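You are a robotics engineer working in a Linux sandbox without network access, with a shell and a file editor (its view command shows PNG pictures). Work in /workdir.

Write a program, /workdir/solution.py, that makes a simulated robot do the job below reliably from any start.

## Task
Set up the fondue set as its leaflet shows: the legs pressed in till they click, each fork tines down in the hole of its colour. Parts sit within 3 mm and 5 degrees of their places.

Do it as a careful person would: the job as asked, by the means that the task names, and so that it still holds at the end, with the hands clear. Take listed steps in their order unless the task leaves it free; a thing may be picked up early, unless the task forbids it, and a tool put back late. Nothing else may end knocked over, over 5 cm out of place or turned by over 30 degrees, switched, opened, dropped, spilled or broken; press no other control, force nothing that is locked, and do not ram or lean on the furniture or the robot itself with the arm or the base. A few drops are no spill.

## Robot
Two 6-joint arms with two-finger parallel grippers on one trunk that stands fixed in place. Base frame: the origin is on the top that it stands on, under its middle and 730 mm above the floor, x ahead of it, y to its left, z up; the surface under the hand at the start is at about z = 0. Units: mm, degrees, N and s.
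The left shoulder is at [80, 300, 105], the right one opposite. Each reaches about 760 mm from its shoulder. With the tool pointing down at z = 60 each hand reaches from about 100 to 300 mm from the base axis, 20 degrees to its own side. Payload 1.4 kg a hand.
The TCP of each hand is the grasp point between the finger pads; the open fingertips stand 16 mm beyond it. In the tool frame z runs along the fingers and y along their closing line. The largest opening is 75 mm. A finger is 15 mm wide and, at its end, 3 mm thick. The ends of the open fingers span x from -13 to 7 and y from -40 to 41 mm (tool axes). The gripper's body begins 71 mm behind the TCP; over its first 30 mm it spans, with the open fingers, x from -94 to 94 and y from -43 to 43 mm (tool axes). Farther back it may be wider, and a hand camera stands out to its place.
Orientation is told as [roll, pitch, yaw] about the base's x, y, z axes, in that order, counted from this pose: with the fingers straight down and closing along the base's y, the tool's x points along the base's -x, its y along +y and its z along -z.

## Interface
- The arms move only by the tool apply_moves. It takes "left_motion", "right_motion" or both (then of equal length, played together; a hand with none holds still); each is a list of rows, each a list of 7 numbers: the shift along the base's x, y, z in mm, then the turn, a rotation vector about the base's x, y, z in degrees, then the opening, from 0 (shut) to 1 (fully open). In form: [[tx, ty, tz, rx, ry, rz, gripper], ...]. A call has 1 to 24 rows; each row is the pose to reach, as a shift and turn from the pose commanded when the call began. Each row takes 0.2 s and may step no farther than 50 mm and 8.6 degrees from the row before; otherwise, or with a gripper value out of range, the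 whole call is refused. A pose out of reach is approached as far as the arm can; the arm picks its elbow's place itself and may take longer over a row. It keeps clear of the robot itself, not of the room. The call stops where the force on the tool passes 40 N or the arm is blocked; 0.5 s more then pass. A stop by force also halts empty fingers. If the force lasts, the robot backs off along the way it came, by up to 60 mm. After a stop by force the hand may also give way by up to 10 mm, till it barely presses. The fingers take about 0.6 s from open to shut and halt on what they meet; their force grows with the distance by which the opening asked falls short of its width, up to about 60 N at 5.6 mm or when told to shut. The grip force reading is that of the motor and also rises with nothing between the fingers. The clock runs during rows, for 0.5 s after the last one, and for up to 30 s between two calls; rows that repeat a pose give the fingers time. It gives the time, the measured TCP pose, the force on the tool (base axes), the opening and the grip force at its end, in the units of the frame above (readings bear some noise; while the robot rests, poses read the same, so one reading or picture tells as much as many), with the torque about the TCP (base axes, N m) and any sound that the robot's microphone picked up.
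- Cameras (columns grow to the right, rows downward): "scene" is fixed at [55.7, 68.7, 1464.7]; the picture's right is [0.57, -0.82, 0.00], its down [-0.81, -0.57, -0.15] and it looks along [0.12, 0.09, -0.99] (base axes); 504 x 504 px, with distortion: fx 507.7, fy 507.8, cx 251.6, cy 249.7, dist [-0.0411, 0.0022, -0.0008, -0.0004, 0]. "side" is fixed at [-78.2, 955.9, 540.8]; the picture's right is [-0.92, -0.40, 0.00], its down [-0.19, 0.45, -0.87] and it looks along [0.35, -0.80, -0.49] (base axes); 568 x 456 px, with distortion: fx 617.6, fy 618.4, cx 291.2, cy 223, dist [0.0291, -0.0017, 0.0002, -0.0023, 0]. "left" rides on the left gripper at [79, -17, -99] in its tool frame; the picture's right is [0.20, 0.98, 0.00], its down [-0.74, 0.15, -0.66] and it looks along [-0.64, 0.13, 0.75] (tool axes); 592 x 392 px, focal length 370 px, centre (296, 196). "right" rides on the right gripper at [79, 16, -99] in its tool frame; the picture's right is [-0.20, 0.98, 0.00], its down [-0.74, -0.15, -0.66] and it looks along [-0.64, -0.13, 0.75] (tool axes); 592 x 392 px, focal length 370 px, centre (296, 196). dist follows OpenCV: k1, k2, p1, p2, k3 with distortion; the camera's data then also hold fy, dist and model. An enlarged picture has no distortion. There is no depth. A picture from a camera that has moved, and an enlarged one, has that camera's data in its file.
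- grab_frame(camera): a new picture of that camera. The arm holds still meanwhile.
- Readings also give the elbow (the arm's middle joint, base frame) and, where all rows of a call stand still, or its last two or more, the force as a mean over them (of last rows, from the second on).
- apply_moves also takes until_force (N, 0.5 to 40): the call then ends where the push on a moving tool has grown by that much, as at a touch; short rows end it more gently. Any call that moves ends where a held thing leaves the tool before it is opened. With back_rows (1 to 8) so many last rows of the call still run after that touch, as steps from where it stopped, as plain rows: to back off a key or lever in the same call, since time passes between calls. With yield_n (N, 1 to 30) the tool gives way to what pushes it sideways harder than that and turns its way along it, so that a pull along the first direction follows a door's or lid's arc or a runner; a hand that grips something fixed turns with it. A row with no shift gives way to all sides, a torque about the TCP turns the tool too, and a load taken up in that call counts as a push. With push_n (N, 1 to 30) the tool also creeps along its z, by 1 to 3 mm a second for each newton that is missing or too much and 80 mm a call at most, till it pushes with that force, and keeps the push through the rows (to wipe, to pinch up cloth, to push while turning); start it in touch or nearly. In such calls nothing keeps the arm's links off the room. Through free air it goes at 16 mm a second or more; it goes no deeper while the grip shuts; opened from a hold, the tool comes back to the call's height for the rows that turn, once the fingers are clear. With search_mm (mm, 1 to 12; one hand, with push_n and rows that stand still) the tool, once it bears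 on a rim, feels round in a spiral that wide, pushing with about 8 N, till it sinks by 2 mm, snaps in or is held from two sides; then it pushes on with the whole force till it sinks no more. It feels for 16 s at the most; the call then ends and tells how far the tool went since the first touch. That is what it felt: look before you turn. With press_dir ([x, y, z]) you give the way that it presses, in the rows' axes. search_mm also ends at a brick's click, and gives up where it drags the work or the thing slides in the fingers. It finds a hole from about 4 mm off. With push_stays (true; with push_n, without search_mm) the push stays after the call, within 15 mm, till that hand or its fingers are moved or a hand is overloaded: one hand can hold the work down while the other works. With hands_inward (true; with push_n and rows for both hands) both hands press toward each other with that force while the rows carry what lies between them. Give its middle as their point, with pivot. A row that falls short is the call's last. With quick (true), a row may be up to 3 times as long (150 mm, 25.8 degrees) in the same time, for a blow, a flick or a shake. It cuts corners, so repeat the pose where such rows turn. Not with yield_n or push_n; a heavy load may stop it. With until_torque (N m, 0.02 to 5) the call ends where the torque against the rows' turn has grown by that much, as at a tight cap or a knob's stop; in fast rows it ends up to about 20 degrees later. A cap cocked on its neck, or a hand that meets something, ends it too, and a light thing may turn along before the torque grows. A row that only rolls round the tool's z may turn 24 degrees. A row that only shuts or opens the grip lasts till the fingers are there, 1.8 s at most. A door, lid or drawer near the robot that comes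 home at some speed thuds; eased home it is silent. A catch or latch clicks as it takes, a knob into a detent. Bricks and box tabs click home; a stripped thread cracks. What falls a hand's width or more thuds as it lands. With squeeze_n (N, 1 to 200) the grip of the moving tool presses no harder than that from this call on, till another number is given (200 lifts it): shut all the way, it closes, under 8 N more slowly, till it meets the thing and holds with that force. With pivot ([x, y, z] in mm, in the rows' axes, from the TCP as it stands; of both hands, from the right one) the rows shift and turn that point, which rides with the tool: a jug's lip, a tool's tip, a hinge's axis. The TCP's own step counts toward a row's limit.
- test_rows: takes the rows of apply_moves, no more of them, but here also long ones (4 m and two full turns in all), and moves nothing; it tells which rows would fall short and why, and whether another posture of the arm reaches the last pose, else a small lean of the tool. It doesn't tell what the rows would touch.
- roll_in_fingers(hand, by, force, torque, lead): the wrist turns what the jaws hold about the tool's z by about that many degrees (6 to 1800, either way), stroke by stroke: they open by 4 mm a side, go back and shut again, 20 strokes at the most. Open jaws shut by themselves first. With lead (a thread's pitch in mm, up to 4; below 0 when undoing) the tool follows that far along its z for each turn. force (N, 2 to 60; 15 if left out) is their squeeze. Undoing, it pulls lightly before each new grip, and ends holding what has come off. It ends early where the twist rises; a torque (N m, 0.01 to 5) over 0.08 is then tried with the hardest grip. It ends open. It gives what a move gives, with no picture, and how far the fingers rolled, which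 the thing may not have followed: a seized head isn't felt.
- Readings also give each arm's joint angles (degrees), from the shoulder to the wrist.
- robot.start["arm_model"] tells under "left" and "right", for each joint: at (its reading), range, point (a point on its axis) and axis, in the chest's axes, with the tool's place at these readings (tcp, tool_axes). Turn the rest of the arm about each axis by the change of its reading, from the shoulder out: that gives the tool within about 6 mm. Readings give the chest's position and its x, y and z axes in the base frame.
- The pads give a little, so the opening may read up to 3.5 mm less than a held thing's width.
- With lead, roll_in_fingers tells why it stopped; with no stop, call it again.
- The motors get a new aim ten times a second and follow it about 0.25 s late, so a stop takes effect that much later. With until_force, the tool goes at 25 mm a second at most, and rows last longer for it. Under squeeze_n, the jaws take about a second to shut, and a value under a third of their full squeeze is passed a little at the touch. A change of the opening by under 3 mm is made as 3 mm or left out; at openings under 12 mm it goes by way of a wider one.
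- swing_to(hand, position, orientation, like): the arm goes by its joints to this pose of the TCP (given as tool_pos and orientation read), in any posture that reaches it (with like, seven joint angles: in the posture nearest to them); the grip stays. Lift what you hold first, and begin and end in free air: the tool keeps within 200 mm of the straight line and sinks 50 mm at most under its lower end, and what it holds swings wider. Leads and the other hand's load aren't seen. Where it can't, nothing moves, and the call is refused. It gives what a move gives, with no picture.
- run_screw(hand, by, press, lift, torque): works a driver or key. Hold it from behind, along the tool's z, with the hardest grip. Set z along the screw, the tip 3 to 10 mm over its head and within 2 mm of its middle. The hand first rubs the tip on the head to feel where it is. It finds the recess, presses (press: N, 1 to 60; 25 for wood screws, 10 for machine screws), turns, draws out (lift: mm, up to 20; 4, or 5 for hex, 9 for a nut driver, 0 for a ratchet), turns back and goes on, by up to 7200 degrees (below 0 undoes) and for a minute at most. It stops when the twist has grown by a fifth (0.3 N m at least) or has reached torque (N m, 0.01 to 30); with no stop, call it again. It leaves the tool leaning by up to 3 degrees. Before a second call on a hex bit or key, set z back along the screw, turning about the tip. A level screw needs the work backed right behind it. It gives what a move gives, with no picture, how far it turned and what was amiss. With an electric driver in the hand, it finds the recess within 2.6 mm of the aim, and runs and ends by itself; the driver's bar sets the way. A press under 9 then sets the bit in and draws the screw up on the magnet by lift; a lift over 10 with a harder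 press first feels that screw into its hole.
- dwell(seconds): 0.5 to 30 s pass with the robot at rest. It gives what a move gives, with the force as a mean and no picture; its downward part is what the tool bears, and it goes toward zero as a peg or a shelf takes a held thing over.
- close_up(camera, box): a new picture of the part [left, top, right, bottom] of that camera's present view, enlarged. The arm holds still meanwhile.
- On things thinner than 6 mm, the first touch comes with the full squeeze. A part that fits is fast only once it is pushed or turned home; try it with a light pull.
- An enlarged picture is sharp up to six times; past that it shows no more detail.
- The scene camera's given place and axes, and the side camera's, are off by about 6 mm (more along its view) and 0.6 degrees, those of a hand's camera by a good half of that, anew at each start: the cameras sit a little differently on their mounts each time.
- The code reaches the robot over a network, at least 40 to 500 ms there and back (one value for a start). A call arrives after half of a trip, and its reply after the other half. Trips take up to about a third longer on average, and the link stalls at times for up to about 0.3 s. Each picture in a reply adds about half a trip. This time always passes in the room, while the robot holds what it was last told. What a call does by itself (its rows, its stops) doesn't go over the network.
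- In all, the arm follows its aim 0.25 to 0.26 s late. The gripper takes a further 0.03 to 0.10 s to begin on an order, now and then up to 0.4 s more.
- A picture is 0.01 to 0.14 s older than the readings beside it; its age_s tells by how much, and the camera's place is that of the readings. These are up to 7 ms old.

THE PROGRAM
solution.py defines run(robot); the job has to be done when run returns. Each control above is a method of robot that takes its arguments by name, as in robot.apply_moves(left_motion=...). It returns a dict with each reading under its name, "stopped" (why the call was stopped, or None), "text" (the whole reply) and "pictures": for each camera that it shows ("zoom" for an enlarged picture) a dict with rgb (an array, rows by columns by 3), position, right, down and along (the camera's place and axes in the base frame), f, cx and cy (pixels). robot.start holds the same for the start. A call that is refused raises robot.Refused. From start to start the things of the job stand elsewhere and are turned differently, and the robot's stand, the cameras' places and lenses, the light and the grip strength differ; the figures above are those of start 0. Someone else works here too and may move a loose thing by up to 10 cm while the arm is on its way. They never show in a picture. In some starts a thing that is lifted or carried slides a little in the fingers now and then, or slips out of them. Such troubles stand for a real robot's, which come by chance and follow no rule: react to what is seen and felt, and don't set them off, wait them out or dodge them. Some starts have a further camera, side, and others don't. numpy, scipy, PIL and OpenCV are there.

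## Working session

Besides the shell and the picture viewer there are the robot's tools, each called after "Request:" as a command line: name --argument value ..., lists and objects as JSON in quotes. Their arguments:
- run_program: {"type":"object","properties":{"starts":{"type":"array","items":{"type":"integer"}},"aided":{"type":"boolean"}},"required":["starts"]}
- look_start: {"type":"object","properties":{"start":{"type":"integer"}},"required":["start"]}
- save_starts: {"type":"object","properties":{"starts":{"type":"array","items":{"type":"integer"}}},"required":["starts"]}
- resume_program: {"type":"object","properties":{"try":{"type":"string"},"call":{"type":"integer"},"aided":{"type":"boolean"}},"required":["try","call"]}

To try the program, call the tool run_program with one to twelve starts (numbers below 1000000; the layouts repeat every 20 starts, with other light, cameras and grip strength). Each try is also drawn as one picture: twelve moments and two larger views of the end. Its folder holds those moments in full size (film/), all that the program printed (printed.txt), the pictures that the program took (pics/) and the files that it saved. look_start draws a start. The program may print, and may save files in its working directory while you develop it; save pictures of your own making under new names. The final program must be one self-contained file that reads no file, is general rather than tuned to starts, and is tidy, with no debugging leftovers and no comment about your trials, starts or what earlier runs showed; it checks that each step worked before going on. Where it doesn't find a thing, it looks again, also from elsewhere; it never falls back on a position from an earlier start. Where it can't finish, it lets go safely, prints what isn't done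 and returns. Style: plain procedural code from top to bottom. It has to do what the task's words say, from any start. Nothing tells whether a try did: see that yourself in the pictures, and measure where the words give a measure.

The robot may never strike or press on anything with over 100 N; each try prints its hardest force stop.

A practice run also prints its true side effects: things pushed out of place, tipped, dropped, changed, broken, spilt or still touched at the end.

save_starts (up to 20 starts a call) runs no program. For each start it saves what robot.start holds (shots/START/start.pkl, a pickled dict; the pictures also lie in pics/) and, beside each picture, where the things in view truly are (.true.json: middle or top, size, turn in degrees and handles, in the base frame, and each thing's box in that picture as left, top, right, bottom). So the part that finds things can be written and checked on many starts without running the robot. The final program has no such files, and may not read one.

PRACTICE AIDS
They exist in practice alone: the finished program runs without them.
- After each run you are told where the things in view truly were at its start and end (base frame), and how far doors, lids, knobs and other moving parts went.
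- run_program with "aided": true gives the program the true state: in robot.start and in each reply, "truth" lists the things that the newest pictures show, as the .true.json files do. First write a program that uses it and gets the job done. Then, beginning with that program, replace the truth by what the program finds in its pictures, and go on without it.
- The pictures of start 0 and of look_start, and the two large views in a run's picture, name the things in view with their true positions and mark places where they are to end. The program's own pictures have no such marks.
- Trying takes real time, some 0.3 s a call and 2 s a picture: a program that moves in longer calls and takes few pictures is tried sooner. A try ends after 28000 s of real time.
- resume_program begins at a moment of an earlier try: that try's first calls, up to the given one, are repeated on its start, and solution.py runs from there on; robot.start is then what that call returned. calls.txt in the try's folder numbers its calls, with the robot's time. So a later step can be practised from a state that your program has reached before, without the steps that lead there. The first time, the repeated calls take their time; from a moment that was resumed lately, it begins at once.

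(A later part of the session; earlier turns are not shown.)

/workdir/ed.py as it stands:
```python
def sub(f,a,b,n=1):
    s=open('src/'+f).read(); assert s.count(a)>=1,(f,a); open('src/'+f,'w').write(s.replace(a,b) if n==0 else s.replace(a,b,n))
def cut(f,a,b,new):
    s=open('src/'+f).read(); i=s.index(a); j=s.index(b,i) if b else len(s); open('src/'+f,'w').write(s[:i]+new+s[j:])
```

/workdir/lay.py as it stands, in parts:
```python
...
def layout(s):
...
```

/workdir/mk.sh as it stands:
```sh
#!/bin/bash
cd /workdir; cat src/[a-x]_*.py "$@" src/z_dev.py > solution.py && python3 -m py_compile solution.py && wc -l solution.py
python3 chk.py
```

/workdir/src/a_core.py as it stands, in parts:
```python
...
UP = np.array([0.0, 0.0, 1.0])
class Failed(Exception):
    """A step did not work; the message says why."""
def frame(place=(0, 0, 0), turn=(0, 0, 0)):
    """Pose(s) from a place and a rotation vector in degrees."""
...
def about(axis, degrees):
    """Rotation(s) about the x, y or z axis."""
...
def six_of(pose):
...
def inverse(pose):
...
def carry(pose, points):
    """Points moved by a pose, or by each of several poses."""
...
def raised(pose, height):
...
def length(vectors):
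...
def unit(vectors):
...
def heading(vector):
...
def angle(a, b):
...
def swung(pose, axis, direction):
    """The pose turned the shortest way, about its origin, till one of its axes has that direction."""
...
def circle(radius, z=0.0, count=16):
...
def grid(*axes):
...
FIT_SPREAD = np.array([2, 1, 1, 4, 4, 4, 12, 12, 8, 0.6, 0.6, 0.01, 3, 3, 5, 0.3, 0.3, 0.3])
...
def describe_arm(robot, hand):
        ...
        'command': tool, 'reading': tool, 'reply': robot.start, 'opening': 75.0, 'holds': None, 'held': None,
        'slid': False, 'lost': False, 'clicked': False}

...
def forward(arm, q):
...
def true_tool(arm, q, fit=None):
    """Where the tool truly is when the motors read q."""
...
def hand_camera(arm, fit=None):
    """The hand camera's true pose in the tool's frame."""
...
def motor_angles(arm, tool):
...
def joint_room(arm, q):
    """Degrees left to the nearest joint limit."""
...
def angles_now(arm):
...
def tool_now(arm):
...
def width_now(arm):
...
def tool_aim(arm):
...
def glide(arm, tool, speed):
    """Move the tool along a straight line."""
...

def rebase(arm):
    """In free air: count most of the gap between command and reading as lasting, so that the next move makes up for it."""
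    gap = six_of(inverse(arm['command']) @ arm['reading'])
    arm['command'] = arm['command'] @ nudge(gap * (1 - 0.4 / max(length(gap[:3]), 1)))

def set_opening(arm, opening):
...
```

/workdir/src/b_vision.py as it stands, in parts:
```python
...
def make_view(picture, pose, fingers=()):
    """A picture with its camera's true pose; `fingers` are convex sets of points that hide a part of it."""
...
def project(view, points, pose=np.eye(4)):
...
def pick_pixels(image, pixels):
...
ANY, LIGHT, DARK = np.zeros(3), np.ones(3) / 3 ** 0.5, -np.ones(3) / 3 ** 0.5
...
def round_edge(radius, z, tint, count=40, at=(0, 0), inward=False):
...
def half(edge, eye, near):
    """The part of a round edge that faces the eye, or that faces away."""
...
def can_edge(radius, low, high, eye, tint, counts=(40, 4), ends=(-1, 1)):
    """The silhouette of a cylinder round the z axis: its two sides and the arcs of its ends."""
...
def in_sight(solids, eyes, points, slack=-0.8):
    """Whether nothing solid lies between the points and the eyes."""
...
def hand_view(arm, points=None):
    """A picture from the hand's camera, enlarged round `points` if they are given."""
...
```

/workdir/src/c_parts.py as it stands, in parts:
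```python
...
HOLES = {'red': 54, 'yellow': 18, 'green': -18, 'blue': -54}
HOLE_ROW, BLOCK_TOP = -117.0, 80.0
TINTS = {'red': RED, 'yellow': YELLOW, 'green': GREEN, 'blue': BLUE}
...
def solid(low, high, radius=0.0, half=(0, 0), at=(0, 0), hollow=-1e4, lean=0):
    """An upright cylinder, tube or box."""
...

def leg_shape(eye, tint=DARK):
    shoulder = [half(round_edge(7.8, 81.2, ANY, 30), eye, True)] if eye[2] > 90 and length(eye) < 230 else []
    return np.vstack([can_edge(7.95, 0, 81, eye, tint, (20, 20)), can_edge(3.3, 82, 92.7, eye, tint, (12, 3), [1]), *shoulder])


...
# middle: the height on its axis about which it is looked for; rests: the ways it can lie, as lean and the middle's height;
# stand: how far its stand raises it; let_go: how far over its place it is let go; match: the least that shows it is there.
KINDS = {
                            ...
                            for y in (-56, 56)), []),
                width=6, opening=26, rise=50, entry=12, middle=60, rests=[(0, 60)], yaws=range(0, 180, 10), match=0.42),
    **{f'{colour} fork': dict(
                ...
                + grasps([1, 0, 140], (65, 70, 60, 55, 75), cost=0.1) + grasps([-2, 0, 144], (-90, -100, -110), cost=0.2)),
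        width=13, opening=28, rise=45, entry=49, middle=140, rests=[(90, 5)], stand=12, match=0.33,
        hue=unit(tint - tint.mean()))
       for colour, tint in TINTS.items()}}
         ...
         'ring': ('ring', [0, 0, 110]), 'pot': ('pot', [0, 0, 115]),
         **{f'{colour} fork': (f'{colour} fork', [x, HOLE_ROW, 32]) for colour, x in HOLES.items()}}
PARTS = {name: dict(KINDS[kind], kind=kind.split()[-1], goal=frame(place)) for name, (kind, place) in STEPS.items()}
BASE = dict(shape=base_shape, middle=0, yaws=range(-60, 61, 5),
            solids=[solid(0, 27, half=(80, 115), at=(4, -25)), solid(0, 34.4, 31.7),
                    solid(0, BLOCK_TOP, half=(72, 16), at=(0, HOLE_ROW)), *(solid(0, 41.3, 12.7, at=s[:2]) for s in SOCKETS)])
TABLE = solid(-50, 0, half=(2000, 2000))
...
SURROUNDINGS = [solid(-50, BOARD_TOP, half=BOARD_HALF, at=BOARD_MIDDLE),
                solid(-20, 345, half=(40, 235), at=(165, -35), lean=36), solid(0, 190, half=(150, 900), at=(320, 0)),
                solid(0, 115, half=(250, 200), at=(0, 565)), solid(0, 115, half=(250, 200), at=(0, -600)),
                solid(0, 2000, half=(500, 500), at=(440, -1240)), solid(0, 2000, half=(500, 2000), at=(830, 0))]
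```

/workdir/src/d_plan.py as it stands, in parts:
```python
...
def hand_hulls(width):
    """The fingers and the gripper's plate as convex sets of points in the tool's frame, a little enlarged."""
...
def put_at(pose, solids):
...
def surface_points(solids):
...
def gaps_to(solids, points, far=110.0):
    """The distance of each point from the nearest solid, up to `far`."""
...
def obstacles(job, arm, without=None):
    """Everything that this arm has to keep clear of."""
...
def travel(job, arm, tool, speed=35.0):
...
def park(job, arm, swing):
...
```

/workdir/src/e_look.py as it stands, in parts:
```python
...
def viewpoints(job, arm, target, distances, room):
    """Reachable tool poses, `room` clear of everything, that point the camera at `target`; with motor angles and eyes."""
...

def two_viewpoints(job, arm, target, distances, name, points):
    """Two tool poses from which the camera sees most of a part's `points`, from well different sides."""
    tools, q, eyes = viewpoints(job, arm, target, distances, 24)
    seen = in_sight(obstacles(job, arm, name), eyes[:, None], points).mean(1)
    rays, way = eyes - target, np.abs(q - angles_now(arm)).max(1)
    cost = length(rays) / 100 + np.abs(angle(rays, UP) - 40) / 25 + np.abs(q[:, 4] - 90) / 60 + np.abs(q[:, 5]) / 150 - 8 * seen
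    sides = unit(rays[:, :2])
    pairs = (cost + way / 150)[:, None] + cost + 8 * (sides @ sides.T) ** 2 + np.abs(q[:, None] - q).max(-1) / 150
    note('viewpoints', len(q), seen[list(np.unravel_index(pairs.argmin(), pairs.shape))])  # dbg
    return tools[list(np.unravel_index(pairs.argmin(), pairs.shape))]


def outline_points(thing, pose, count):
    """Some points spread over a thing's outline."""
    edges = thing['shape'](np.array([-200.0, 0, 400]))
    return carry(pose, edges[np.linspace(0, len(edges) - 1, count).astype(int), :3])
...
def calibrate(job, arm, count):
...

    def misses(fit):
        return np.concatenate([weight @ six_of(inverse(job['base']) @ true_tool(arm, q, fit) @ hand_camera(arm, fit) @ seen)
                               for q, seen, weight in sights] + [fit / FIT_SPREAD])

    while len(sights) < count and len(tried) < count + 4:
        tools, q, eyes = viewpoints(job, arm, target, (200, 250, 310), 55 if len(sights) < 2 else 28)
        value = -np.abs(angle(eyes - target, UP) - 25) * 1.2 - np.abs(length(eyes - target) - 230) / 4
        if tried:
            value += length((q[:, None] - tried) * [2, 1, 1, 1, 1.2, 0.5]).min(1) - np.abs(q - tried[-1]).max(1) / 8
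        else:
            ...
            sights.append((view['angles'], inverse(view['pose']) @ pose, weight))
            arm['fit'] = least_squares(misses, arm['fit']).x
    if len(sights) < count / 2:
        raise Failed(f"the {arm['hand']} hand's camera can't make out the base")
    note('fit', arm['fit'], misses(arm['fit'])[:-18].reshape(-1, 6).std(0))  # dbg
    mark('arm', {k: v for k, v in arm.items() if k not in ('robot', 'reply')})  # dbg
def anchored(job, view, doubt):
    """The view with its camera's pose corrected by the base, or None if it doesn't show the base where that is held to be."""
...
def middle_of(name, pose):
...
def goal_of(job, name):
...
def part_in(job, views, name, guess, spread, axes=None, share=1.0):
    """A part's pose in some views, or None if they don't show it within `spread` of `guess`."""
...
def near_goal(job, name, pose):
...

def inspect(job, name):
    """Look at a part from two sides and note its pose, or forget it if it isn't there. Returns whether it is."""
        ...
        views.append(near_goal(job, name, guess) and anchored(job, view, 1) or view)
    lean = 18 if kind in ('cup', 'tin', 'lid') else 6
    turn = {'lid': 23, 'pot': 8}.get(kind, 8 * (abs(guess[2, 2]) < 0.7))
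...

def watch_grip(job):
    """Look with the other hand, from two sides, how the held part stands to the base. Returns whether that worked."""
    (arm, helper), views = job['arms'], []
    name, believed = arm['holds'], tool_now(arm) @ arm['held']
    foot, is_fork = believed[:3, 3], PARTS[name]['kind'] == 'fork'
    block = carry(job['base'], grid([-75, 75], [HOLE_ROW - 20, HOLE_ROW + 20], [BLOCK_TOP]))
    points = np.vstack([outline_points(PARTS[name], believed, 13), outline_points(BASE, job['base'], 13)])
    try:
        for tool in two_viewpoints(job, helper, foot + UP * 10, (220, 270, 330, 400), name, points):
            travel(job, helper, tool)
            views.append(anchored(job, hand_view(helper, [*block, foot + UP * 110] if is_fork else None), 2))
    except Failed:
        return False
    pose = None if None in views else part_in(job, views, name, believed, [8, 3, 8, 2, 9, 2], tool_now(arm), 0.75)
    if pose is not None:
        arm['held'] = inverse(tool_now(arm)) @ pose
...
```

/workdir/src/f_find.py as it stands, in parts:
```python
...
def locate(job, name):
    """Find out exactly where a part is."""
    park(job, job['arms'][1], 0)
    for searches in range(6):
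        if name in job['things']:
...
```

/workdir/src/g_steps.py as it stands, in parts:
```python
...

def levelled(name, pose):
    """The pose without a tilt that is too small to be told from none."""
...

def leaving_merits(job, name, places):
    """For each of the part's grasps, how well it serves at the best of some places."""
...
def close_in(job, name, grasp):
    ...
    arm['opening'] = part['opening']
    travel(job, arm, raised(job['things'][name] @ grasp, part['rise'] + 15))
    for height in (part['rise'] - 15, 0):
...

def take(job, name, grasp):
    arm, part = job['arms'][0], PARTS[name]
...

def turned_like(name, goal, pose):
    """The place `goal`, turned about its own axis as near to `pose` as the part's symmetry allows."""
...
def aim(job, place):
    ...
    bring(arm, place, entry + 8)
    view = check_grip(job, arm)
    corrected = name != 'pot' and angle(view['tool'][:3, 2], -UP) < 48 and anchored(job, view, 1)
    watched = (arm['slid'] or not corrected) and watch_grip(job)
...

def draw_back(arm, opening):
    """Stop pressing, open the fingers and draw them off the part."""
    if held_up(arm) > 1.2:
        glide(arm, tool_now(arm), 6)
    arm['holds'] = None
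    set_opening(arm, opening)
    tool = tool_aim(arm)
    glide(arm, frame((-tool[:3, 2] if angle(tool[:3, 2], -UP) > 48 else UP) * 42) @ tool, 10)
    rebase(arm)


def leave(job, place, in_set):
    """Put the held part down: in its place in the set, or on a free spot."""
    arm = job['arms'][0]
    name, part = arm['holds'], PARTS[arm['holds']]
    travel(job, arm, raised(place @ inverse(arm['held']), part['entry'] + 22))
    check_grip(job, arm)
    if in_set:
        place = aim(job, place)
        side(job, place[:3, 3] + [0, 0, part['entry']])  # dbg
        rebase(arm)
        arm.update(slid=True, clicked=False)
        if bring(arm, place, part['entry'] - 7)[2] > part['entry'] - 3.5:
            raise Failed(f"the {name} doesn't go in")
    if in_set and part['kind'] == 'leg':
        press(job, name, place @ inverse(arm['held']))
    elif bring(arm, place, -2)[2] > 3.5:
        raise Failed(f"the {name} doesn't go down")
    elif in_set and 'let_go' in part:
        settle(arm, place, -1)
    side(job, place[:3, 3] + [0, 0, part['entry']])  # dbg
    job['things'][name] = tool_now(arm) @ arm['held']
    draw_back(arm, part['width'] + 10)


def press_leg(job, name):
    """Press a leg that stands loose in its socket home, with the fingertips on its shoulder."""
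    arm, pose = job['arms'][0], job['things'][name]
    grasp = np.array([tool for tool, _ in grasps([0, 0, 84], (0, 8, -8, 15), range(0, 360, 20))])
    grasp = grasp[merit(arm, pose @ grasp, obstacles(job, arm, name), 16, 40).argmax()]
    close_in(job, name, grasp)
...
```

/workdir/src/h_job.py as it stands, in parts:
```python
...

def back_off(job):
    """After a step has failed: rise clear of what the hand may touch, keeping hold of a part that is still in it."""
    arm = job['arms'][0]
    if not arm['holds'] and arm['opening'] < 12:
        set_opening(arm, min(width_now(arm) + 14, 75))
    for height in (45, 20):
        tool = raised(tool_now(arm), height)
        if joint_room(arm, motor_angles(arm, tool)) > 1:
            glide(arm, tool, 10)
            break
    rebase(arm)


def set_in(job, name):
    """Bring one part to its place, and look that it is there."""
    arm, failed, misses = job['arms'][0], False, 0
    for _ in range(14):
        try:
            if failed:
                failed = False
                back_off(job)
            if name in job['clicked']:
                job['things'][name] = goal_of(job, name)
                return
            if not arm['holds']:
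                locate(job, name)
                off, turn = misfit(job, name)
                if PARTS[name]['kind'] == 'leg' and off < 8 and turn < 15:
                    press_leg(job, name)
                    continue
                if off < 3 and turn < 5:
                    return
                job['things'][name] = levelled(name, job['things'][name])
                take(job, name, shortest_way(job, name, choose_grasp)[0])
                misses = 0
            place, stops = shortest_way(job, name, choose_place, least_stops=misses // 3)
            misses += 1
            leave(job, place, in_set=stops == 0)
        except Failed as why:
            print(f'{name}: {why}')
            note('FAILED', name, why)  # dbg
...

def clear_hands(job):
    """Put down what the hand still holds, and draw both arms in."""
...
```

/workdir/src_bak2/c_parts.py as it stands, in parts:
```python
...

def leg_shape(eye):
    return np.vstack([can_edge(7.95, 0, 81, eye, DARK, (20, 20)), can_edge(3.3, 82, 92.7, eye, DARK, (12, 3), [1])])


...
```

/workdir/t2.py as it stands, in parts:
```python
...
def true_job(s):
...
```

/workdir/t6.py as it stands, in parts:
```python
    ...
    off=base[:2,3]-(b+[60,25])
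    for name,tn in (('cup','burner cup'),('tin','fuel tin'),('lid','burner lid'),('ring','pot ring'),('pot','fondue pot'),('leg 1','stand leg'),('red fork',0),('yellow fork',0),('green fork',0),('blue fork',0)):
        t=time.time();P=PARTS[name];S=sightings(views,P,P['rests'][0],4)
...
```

```bash
cd /workdir && cp -r src src_bak3 && cat > e1.py <<'E'
from ed import *
# ---- parts
sub('c_parts.py','''def leg_shape(eye, tint=DARK):
    shoulder = [half(round_edge(7.8, 81.2, ANY, 30), eye, True)] if eye[2] > 90 and length(eye) < 230 else []
    return np.vstack([can_edge(7.95, 0, 81, eye, tint, (20, 20)), can_edge(3.3, 82, 92.7, eye, tint, (12, 3), [1]), *shoulder])
''','''def leg_shape(eye):
    return np.vstack([can_edge(7.95, 0, 81, eye, DARK, (20, 20)), can_edge(3.3, 82, 92.7, eye, DARK, (12, 3), [1])])
''')
sub('c_parts.py',"HOLE_ROW, BLOCK_TOP = -117.0, 80.0","HOLE_ROW, BLOCK_TOP, HOLE_DEPTH, HOLE_PLAY = -117.0, 80.0, 48.0, 2.4")
sub('c_parts.py',"match: the least that shows it is there.","match: the least that shows it is there;\n# within: how many mm and degrees it may be seen from its place.")
sub('c_parts.py',"yaws=range(0, 180, 10), match=0.42),","yaws=range(0, 180, 10), match=0.42,\n                within=(2.7, 3.5)),")
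sub('c_parts.py',"stand=12, match=0.33,\n        hue","stand=12, match=0.33,\n        within=(4.5, 0.8), hue")
sub('c_parts.py',"[x, HOLE_ROW, 32])","[x, HOLE_ROW, BLOCK_TOP - HOLE_DEPTH])")
# ---- core
sub('a_core.py','''def rebase(arm):''','''def above(arm, tool, most):
    """The tool pose raised by `most`, or by as much of that as the arm can reach."""
    poses = frame(np.outer(np.linspace(0, most, 13), UP)) @ tool
    return poses[np.flatnonzero(joint_room(arm, motor_angles(arm, poses)) > 0.6).max(initial=0)]


def rebase(arm):''')
# ---- look
cut('e_look.py','def two_viewpoints','def outline_points','''def two_viewpoints(job, arm, target, distances, name, points):
    """The cost and the tool poses of the two viewpoints, on well different sides, that show most of a part's `points`."""
    tools, q, eyes = viewpoints(job, arm, target, distances, 24)
    own = make_view(arm['robot'].start['pictures'][arm['hand']], hand_camera(arm), hand_hulls(arm['opening']))
    in_picture = pick_pixels(own['clear'], project(own, points, inverse(tools)))
    seen = (in_sight(obstacles(job, arm, name), eyes[:, None], points) * in_picture).mean(1)
    rays, way = eyes - target, np.abs(q - angles_now(arm)).max(1)
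    cost = length(rays) / 100 + np.abs(angle(rays, UP) - 40) / 25 + np.abs(q[:, 4] - 90) / 60 + np.abs(q[:, 5]) / 150 - 8 * seen
    sides = unit(rays[:, :2])
    pairs = (cost + way / 150)[:, None] + cost + 8 * (sides @ sides.T) ** 2 + np.abs(q[:, None] - q).max(-1) / 150
    note('viewpoints', arm['hand'], len(q), pairs.min(), seen[list(np.unravel_index(pairs.argmin(), pairs.shape))])  # dbg
    return pairs.min(), tools[list(np.unravel_index(pairs.argmin(), pairs.shape))]


''')
cut('e_look.py','def inspect','    lean = 18','''def views_of_loose(job, name, pose):
    """Two views of a part that lies about, from the working hand."""
    arm, views = job['arms'][0], []
    distances = (230, 270, 320) if PARTS[name]['kind'] in ('pot', 'ring', 'fork') else (170, 210, 270)
    park(job, job['arms'][1], 0)
    for tool in two_viewpoints(job, arm, middle_of(name, pose), distances, name, outline_points(PARTS[name], pose, 15))[1]:
        travel(job, arm, tool)
        views.append(hand_view(arm))
    return views


def views_in_set(job, arm, name, pose):
    """Two views of a part at or over its place, corrected by the base where they show it."""
    target, marks, shown, views = pose[:3, 3] + UP * 15, outline_points(BASE, job['base'], 13), None, []
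    if PARTS[name]['kind'] == 'fork':
        marks = carry(job['base'], grid(np.linspace(-68, 68, 6), [HOLE_ROW - 13, HOLE_ROW + 13], [BLOCK_TOP]))
        target[2], shown = BLOCK_TOP + 35, [*marks, *(circle(20, BLOCK_TOP + 135, 4) + target * [1, 1, 0])]
    points = np.vstack([outline_points(PARTS[name], pose, 13), marks])
    for tool in two_viewpoints(job, arm, target, (180, 220, 270, 330, 400), name, points)[1]:
        travel(job, arm, tool)
        view = hand_view(arm, shown)
        views.append(anchored(job, view, 2) or dict(view, adrift=True))
    return views


def inspect(job, name):
    """Look at a part from two sides and note its pose, or forget it if it isn't there. Returns whether it is."""
    (arm, helper), kind, guess = job['arms'], PARTS[name]['kind'], job['things'][name]
    if not near_goal(job, name, guess):
        views = views_of_loose(job, name, guess)
    elif kind == 'fork':
        views = views_in_set(job, helper, name, guess)
    else:
        park(job, helper, 0)
        views = views_in_set(job, arm, name, guess)
''')
cut('e_look.py','def watch_grip',None,'''def watch_grip(job):
    """Look with the other hand, from two sides, how the held part stands to the base. Returns whether that worked."""
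    arm, helper = job['arms']
    name, believed = arm['holds'], tool_now(arm) @ arm['held']
    try:
        views = views_in_set(job, helper, name, believed)
    except Failed:
        return False
    if any('adrift' in view for view in views):
        return False
    pose = part_in(job, views, name, believed, [8, 3, 2 if PARTS[name]['kind'] == 'leg' else 8, 2, 9, 2], tool_now(arm), 0.75)
    if pose is not None:
        arm['held'] = inverse(tool_now(arm)) @ pose
    return pose is not None
''')
sub('f_find.py',"    park(job, job['arms'][1], 0)\n    for searches in range(6):","    for searches in range(6):")
sub('e_look.py','''    def misses(fit):
        return np.concatenate([weight @ six_of(inverse(job['base']) @ true_tool(arm, q, fit) @ hand_camera(arm, fit) @ seen)
                               for q, seen, weight in sights] + [fit / FIT_SPREAD])
''','''    def misses(fit, usual=1e6):
        """What the model leaves unexplained; a sight that misses by far more than `usual` counts less."""
        rows = np.array([weight @ six_of(inverse(job['base']) @ true_tool(arm, q, fit) @ hand_camera(arm, fit) @ seen)
                         for q, seen, weight in sights])
        return np.r_[(rows * (1 + (length(rows)[:, None] / usual) ** 2) ** -0.42).ravel(), fit / FIT_SPREAD]
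''')
sub('e_look.py',"- np.abs(length(eyes - target) - 230) / 4\n","- np.abs(length(eyes - target) - 230) / 4\n        value -= 3 * np.maximum(np.abs(q[:, 4] - 90) - 45, 0)\n")
sub('e_look.py','''            arm['fit'] = least_squares(misses, arm['fit']).x
''','''            arm['fit'] = least_squares(misses, arm['fit']).x
    if len(sights) > 4:
        arm['fit'] = least_squares(partial(misses, usual=4), arm['fit']).x
''')
sub('e_look.py',"misses(arm['fit'])[:-18].reshape(-1, 6).std(0))  # dbg","length(misses(arm['fit'])[:-18].reshape(-1, 6)))  # dbg")
E
python3 e1.py && grep -h "^\[[0-9]*\] fit" runs/015_*/notes.txt | sed 's/.*\] \[/[/' | head -20; sed -n 1,40p t9.py
```

```text
[0.12 0.18 0.09 0.18 0.07 0.28]
[1.07 1.59 1.06 0.62 1.28 1.22]
[0.3  0.34 0.12 0.13 0.17 0.25]
[1.63 1.44 1.06 0.92 0.87 0.95]
[0.5  0.46 0.08 0.15 0.33 0.4 ]
[3.9  1.16 3.03 9.3  3.67 6.93]
[0.06 0.22 0.06 0.21 0.11 0.32]
[0.92 1.04 0.6  0.53 0.63 0.5 ]
[0.23 0.22 0.07 0.06 0.34 0.62]
[0.94 0.64 1.12 0.69 0.59 0.56]
[0.73 0.57 0.32 0.54 0.08 0.39]
[1.22 0.94 2.44 1.22 1.22 0.92]
[0.3  0.28 0.06 0.06 0.21 0.47]
[1.5  1.6  0.88 1.02 1.01 1.38]
[0.03 0.09 0.08 0.37 0.39 0.56]
[1.21 0.65 1.29 0.93 0.68 1.14]
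# offline: helper viewpoints for every goal, and fork stopovers
from t2 import *
for s in map(int,sys.argv[1:]):
    job=true_job(s);arm,helper=job['arms'];out=[]
    job['rests']=[part for name, pose in job['things'].items() if PARTS[name]['kind'] == 'fork' for part in put_at(pose, [solid(0, 178, 25)])]
    for n,p in PARTS.items():
        t=time.time()
        try: g,stops=shortest_way(job,n,choose_grasp)
        except Failed as e: out.append(n+' NOWAY');job['things'][n]=goal_of(job,n);continue
        if stops:
            arm.update(holds=n,held=inverse(g));del job['things'][n];pl,k=shortest_way(job,n,choose_place);arm['holds']=None;job['things'][n]=pl
            g,k2=shortest_way(job,n,choose_grasp);out.append('(stop %d %d %d %s %d %.0fs)'%(stops,k,k2,middle_of(n,pl).round(),heading(-pl[:2,2]),time.time()-t))
        arm.update(holds=n,held=inverse(g));del job['things'][n];pl,_=shortest_way(job,n,choose_place)
        arm['reading']=forward(arm,motor_angles(arm,raised(pl,p['entry']+8)@g))
        foot=raised(pl,p['entry']+8)[:3,3];tg=foot+UP*10;P1=outline_points(p,raised(pl,p['entry']+8),13);P2=outline_points(BASE,job['base'],13)
        try:
            T=two_viewpoints(job,helper,tg,(220,270,330,400),n,np.vstack([P1,P2]));E=(T@hand_camera(helper))[:,:3,3]-tg
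            out.append('%s %d/%d/%d'%(n[:3],length(E[0]),length(E[1]),angle(E[0],E[1]))+''.join('[%d,%d]'%tuple(in_sight(obstacles(job,helper,n),e+tg,P).sum() for P in (P1,P2)) for e in E))
        except Failed: out.append(n[:3]+' NONE')
        arm.update(holds=None,reading=arm['command']);job['things'][n]=goal_of(job,n)
    print(s,layout(s)['board'],' '.join(out))
```

```bash
cd /workdir && cat > e2.py <<'E'
from ed import *
sub('e_look.py','usual=4','usual=5')
cut('g_steps.py','def levelled','def leaving_merits','''def levelled(job, name, pose):
    """The pose without a tilt that is too small to be told from none, and not sunk into the board."""
    axis, middle = np.abs(pose[2, :3]).argmax(), frame(UP * PARTS[name]['middle'])
    upright = UP * np.sign(pose[2, axis])
    if angle(pose[:3, axis], upright) < 7.5:
        pose = swung(pose @ middle, axis, upright) @ inverse(middle)
    under = [TABLE, *put_at(job['board'], SURROUNDINGS[:1])]
    return raised(pose, max(-gaps_to(under, carry(pose, surface_points(PARTS[name]['solids']))).min(), 0))


''')
sub('g_steps.py',"travel(job, arm, raised(job['things'][name] @ grasp, part['rise'] + 15))","travel(job, arm, above(arm, job['things'][name] @ grasp, part['rise'] + 15))")
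cut('g_steps.py','def take','def turned_like','''def grip(job, name, grasp):
    arm = job['arms'][0]
    close_in(job, name, grasp)
    job['upset'].add(name)
    if abs(set_opening(arm, 0) + 1.5 - PARTS[name]['width']) > 3.5:
        raise Failed(f"the fingers didn't shut on the {name}")
    held = inverse(tool_now(arm)) @ job['things'].pop(name)
    arm.update(holds=name, slid=False, held=frame([0, -(held @ grasp)[1, 3], 0]) @ held)


def take(job, name, grasp):
    arm = job['arms'][0]
    grip(job, name, grasp)
    glide(arm, above(arm, tool_aim(arm), PARTS[name]['rise']), 10)
    rebase(arm)
    arm['lifted'] = tool_now(arm)
    check_grip(job, arm, fresh=True)


''')
sub('a_core.py',"'slid': False, 'lost'","'lifted': tool, 'slid': False, 'lost'")
sub('g_steps.py',"    view = check_grip(job, arm)\n    corrected","    view = hand_view(arm) if PARTS[name]['kind'] == 'leg' else check_grip(job, arm)\n    corrected")
cut('g_steps.py','def draw_back','def press_leg','''def draw_back(arm, opening):
    """Stop pressing, open the fingers and draw them off the part."""
    if held_up(arm) > 4:
        glide(arm, raised(tool_now(arm), -1.5), 6)
    arm['holds'] = None
    set_opening(arm, opening)
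    tool = tool_aim(arm)
    glide(arm, frame(-tool[:3, 2] * 42) @ tool if angle(tool[:3, 2], -UP) > 48 else above(arm, tool, 42), 10)
    rebase(arm)


def let_go(job):
    arm = job['arms'][0]
    name = arm['holds']
    job['things'][name] = tool_now(arm) @ arm['held']
    side(job, job['things'][name][:3, 3] + [0, 0, PARTS[name]['entry']])  # dbg
    draw_back(arm, PARTS[name]['width'] + (22 if name == 'pot' else 10))


def stand_fork(job, place):
    """Lower a fork that hangs in its hole so that it just leans on the rim; let go in the middle, it would topple."""
    arm = job['arms'][0]
    bring(arm, place, 7)
    watch_grip(job)
    way = -np.sign(tool_now(arm)[:3, 2] @ place[:3, 0])
    place = place @ frame([way * HOLE_PLAY, 0, HOLE_DEPTH]) @ about('y', way * 0.35) @ frame(-UP * HOLE_DEPTH)
    for _ in range(6):
        bring(arm, place, 9)
        off = bring(arm, place, 0.8)
        if abs(off[0]) < 0.25 and abs(off[1]) < 1 and abs(off[2] - 0.8) < 0.8 and abs(off[4]) < 0.15:
            break
        rebase(arm, 0)
    if off[2] > 4:
        raise Failed(f"the {arm['holds']} doesn't go down")


def leave(job, place, in_set):
    """Put the held part down: in its place in the set, or on a free spot."""
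    arm = job['arms'][0]
    name, part = arm['holds'], PARTS[arm['holds']]
    travel(job, arm, above(arm, place @ inverse(arm['held']), part['entry'] + 22))
    if part['kind'] != 'leg':
        check_grip(job, arm)
    if in_set:
        place = aim(job, place)
        side(job, place[:3, 3] + [0, 0, part['entry']])  # dbg
        rebase(arm)
        arm.update(slid=True, clicked=False)
        if bring(arm, place, part['entry'] - 7)[2] > part['entry'] - 3.5:
            raise Failed(f"the {name} doesn't go in")
    if in_set and part['kind'] == 'leg':
        press(job, name, place @ inverse(arm['held']))
    elif in_set and part['kind'] == 'fork':
        stand_fork(job, place)
    elif bring(arm, place, -4 if name == 'pot' else -2)[2] > 3.5:
        raise Failed(f"the {name} doesn't go down")
    elif in_set and 'let_go' in part:
        settle(arm, place, -1)
    let_go(job)


''')
sub('a_core.py','def rebase(arm):','def rebase(arm, passing=0.4):')
sub('a_core.py','(1 - 0.4 / max(','(1 - passing / max(')
cut('h_job.py','def back_off','def clear_hands','''def back_off(job):
    """After a step has failed: rise clear of what the hand may touch, keeping hold of a part that is still in it."""
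    arm = job['arms'][0]
    if not arm['holds'] and arm['opening'] < 12:
        set_opening(arm, min(width_now(arm) + 14, 75))
    glide(arm, above(arm, tool_now(arm), 55), 10)
    rebase(arm)
    if arm['holds'] and PARTS[arm['holds']]['kind'] == 'leg':
        travel(job, arm, arm['lifted'])  # a dark leg can't be made out against the dark base
        check_grip(job, arm)


def set_in(job, name):
    """Bring one part to its place, and look that it is there."""
    arm, kind, failed, misses, looks = job['arms'][0], PARTS[name]['kind'], False, 0, 0
    for _ in range(16):
        try:
            if failed:
                failed = False
                back_off(job)
            if name in job['clicked']:
                job['things'][name] = goal_of(job, name)
                return
            if not arm['holds']:
                locate(job, name)
                off, turn = misfit(job, name)
                most_off, most_turn = PARTS[name].get('within', (3, 5))
                looks += off < 8
                if kind == 'leg' and off < 8 and turn < 15:
                    press_leg(job, name)
                    continue
                if off < most_off and turn < most_turn or looks > 4 and off < most_off + 1.5 and turn < 4.6:
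                    return
                if kind == 'fork' and off < 8 and turn < 12:
                    grip(job, name, shortest_way(job, name, choose_grasp)[0])
                    stand_fork(job, turned_like(name, goal_of(job, name), tool_now(arm) @ arm['held']))
                    let_go(job)
                    continue
                job['things'][name] = levelled(job, name, job['things'][name])
                take(job, name, shortest_way(job, name, choose_grasp)[0])
                misses = 0
            place, stops = shortest_way(job, name, choose_place, least_stops=misses // 3)
            misses += 1
            leave(job, place, in_set=stops == 0)
        except Failed as why:
            print(f'{name}: {why}')
            note('FAILED', name, why)  # dbg
            failed = True
            if arm['lost']:
                job['last'][name], arm['lost'] = tool_now(arm)[:3, 3], False
    raise Failed(f"the {name} couldn't be set in its place")


''')
E
python3 e2.py && ./mk.sh && cat > t9.py <<'E'
# offline: viewpoints for every goal (helper while held; inspector after), and fork stopovers
from t2 import *
def probe(job,arm,n,pose):
    got=[];g=globals()
    def tv(*a):
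        r=TV(*a);got.append((r,a[2]));raise Failed('x')
    notes=[];TV=g['two_viewpoints'];G=views_in_set.__globals__;G['two_viewpoints']=tv;G['note']=lambda *a:notes.append(a)
    try: views_in_set(job,arm,n,pose)
    except Failed: pass
    G['two_viewpoints']=TV
    if not got: return 'NONE'
    (c,T),tg=got[0];E=(T@hand_camera(arm))[:,:3,3]-tg;s=notes[-1][-1]
    return '%d/%d/%d:%.0f,%.0f'%(length(E[0])/10,length(E[1])/10,angle(E[0],E[1]),*(s*100))
for s in map(int,sys.argv[1:]):
    job=true_job(s);arm,helper=job['arms'];out=[]
    job['rests']=[part for name, pose in job['things'].items() if PARTS[name]['kind'] == 'fork' for part in put_at(pose, [solid(0, 178, 25)])]
    for n,p in PARTS.items():
        t=time.time()
        try: g,stops=shortest_way(job,n,choose_grasp)
        except Failed as e: out.append(n+' NOWAY');job['things'][n]=goal_of(job,n);continue
        if stops:
            arm.update(holds=n,held=inverse(g));del job['things'][n];pl,k=shortest_way(job,n,choose_place);arm['holds']=None;job['things'][n]=pl
            g,k2=shortest_way(job,n,choose_grasp);out.append('(stop %d %d %d %s %d)'%(stops,k,k2,middle_of(n,pl).round(),heading(-pl[:2,2])))
        arm.update(holds=n,held=inverse(g));del job['things'][n];pl,_=shortest_way(job,n,choose_place)
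        arm['reading']=forward(arm,motor_angles(arm,raised(pl,p['entry']+8)@g))
        if n in('cup','leg 2','pot','red fork','blue fork'):
            a=probe(job,helper,n,raised(pl,p['entry']+8))
            arm['holds']=None;job['things'][n]=pl;arm['opening']=p['width']+10
            if 'fork' in n:
                T=pl@g;arm['reading']=forward(arm,motor_angles(arm,frame(-T[:3,2]*42)@T));b=probe(job,helper,n,pl)
            else: b=probe(job,arm,n,pl)
            out.append('%s[%s %s]'%(n[:3],a,b))
        arm.update(holds=None,reading=arm['command']);job['things'][n]=goal_of(job,n)
    print(s,layout(s)['board'],' '.join(out))
E
(timeout 500 python3 t9.py 1 0 3 > /tmp/a.txt 2>&1 &) ; timeout 500 python3 t9.py 6 2 4; sleep 5; cat /tmp/a.txt
```

```text
1570 solution.py
unused: []
6 [370. 240.] cup[32/32/46:62,62 21/17/49:85,81] leg[32/39/50:65,69 26/26/44:73,58] pot[32/39/56:50,58 26/17/48:65,46] red[39/26/67:76,80 26/39/72:96,80] blu[32/26/67:80,76 32/26/60:80,76]
2 [320. 240.] cup[32/32/50:54,62 21/17/46:88,81] leg[32/32/68:65,58 26/26/44:73,62] pot[39/39/57:50,58 17/17/44:62,50] red[39/26/71:76,80 26/39/72:96,80] blu[26/26/72:80,76 32/26/57:80,96]
4 [320. 290.] cup[32/32/44:65,54 21/17/44:88,81] leg[32/39/52:42,73 26/21/58:73,65] pot[32/32/54:65,65 17/17/39:69,54] red[26/32/70:80,76 26/39/72:96,80] blu[32/32/68:76,80 32/26/66:76,72]
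```

```bash
cd /workdir && sleep 45; cat /tmp/a.txt; (timeout 500 python3 t2.py 0 1 2 3 4 5 6 7 8 9 > /tmp/a.txt 2>&1 &) ; timeout 500 python3 t2.py 10 11 12 13 14 15 16 17 18 19 > /tmp/b.txt; sleep 10; cat /tmp/a.txt /tmp/b.txt | sed 's/ g[0-9]*//g' | cut -c1-200 | awk '{k=$0; sub(/^[0-9]+ [0-9]+s /,"",k); if(!(k in s)){s[k]=1; print}}'
```

```text
1 [ 370. -160.] cup[32/32/57:58,54 21/26/44:88,88] leg[32/32/68:65,58 32/21/56:85,62] pot[26/26/56:69,69 26/21/43:77,58] (stop 1 1 0 [ 260. -170.   15.] 80) red[39/39/57:76,28 39/39/59:68,44] (stop 1 1 0 [ 260. -170.   15.] 80) (stop 1 1 0 [ 260. -170.   15.] 80) blu[32/39/60:76,40 39/32/52:72,44]
0 [320. 240.] cup[26/32/46:54,62 21/17/46:88,81] leg[32/32/70:58,73 26/26/44:73,62] pot[39/32/57:65,69 17/17/44:62,50] red[39/26/71:76,80 26/39/72:96,80] blu[26/26/72:80,76 32/26/57:80,96]
3 [320. 290.] cup[32/32/49:54,58 21/17/44:88,81] leg[32/39/52:42,73 26/21/59:73,62] pot[32/32/55:65,73 17/17/39:62,54] red[26/32/70:80,76 26/39/72:96,80] blu[32/32/68:76,80 32/26/62:76,80]
0 4s cup 0.9/1.0|tin 1.0/1.0|lid 1.0/1.0|leg 1.0/1.0|leg 1.0/1.0|leg 1.0/1.0|rin 0.9/1.0|pot 1.0/0.9|red 0.7/0.9|yel 0.7/0.9|gre 0.7/0.9|blu 0.7/0.8
1 3s cup 1.0/1.0|tin 0.4/0.8|lid 0.9/0.8|leg 1.0/1.0|leg 1.0/1.0|leg 1.0/1.0|rin 0.9/1.0|pot 0.8/0.9|red **(0.9/1.0)|yel **(1.0/1.0)|gre 0.6/1.0|blu **(1.0/1.0)
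2 3s cup 1.0/1.0|tin 1.0/1.0|lid 1.0/1.0|leg 1.0/1.0|leg 1.0/1.0|leg 1.0/1.0|rin 0.9/1.0|pot 0.9/0.9|red 0.7/0.9|yel 0.7/0.9|gre 0.7/0.9|blu 0.7/0.8
3 3s cup 1.0/1.0|tin 1.0/1.0|lid 1.0/1.0|leg 1.0/1.0|leg 1.0/1.0|leg 1.0/1.0|rin 0.9/1.0|pot 0.9/0.9|red 0.7/0.9|yel 0.7/0.9|gre 0.7/0.9|blu 0.7/0.9
5 3s cup 1.0/1.0|tin 1.0/1.0|lid 0.9/1.0|leg 1.0/1.0|leg 1.0/1.0|leg 1.0/1.0|rin 0.9/1.0|pot 0.9/0.9|red 0.7/0.9|yel 0.7/0.9|gre 0.7/0.9|blu 0.7/0.9
6 3s cup 1.0/1.0|tin 1.0/1.0|lid 1.0/1.0|leg 1.0/1.0|leg 1.0/1.0|leg 1.0/1.0|rin 0.8/1.0|pot 0.9/0.9|red 0.7/0.9|yel 0.7/0.9|gre 0.7/0.9|blu 0.7/0.9
7 3s cup 1.0/1.0|tin 1.0/1.0|lid 1.0/1.0|leg 1.0/1.0|leg 1.0/1.0|leg 1.0/1.0|rin 0.8/1.0|pot 0.9/0.9|red 0.7/0.9|yel 0.7/0.9|gre 0.7/0.8|blu 0.7/0.8
8 3s cup 1.0/1.0|tin 1.0/1.0|lid 1.0/1.0|leg 1.0/1.0|leg 1.0/1.0|leg 1.0/1.0|rin 0.8/1.0|pot 1.0/0.9|red 0.7/0.9|yel 0.7/0.9|gre 0.7/0.9|blu 0.7/0.9
10 4s cup 0.9/1.0|tin 1.0/1.0|lid 1.0/1.0|leg 1.0/1.0|leg 1.0/1.0|leg 1.0/1.0|rin 0.9/1.0|pot 1.0/0.9|red 0.7/0.9|yel 0.7/0.9|gre 0.7/0.9|blu 0.7/0.9
11 3s cup 1.0/1.0|tin 0.9/0.8|lid 1.0/1.0|leg 1.0/1.0|leg 1.0/1.0|leg 1.0/1.0|rin 0.8/1.0|pot 0.8/1.0|red **(0.9/1.0)|yel **(1.0/1.0)|gre 0.6/1.0|blu **(1.0/1.0)
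16 3s cup 1.0/1.0|tin 1.0/1.0|lid 1.0/1.0|leg 1.0/1.0|leg 1.0/1.0|leg 1.0/1.0|rin 0.9/1.0|pot 1.0/0.9|red 0.7/0.9|yel 0.6/0.9|gre 0.7/0.9|blu 0.7/0.9
19 3s cup 1.0/1.0|tin 1.0/1.0|lid 1.0/1.0|leg 1.0/1.0|leg 1.0/1.0|leg 1.0/1.0|rin 0.8/1.0|pot 1.0/0.9|red 0.7/0.9|yel 0.7/0.9|gre 0.7/0.8|blu 0.7/0.8
```

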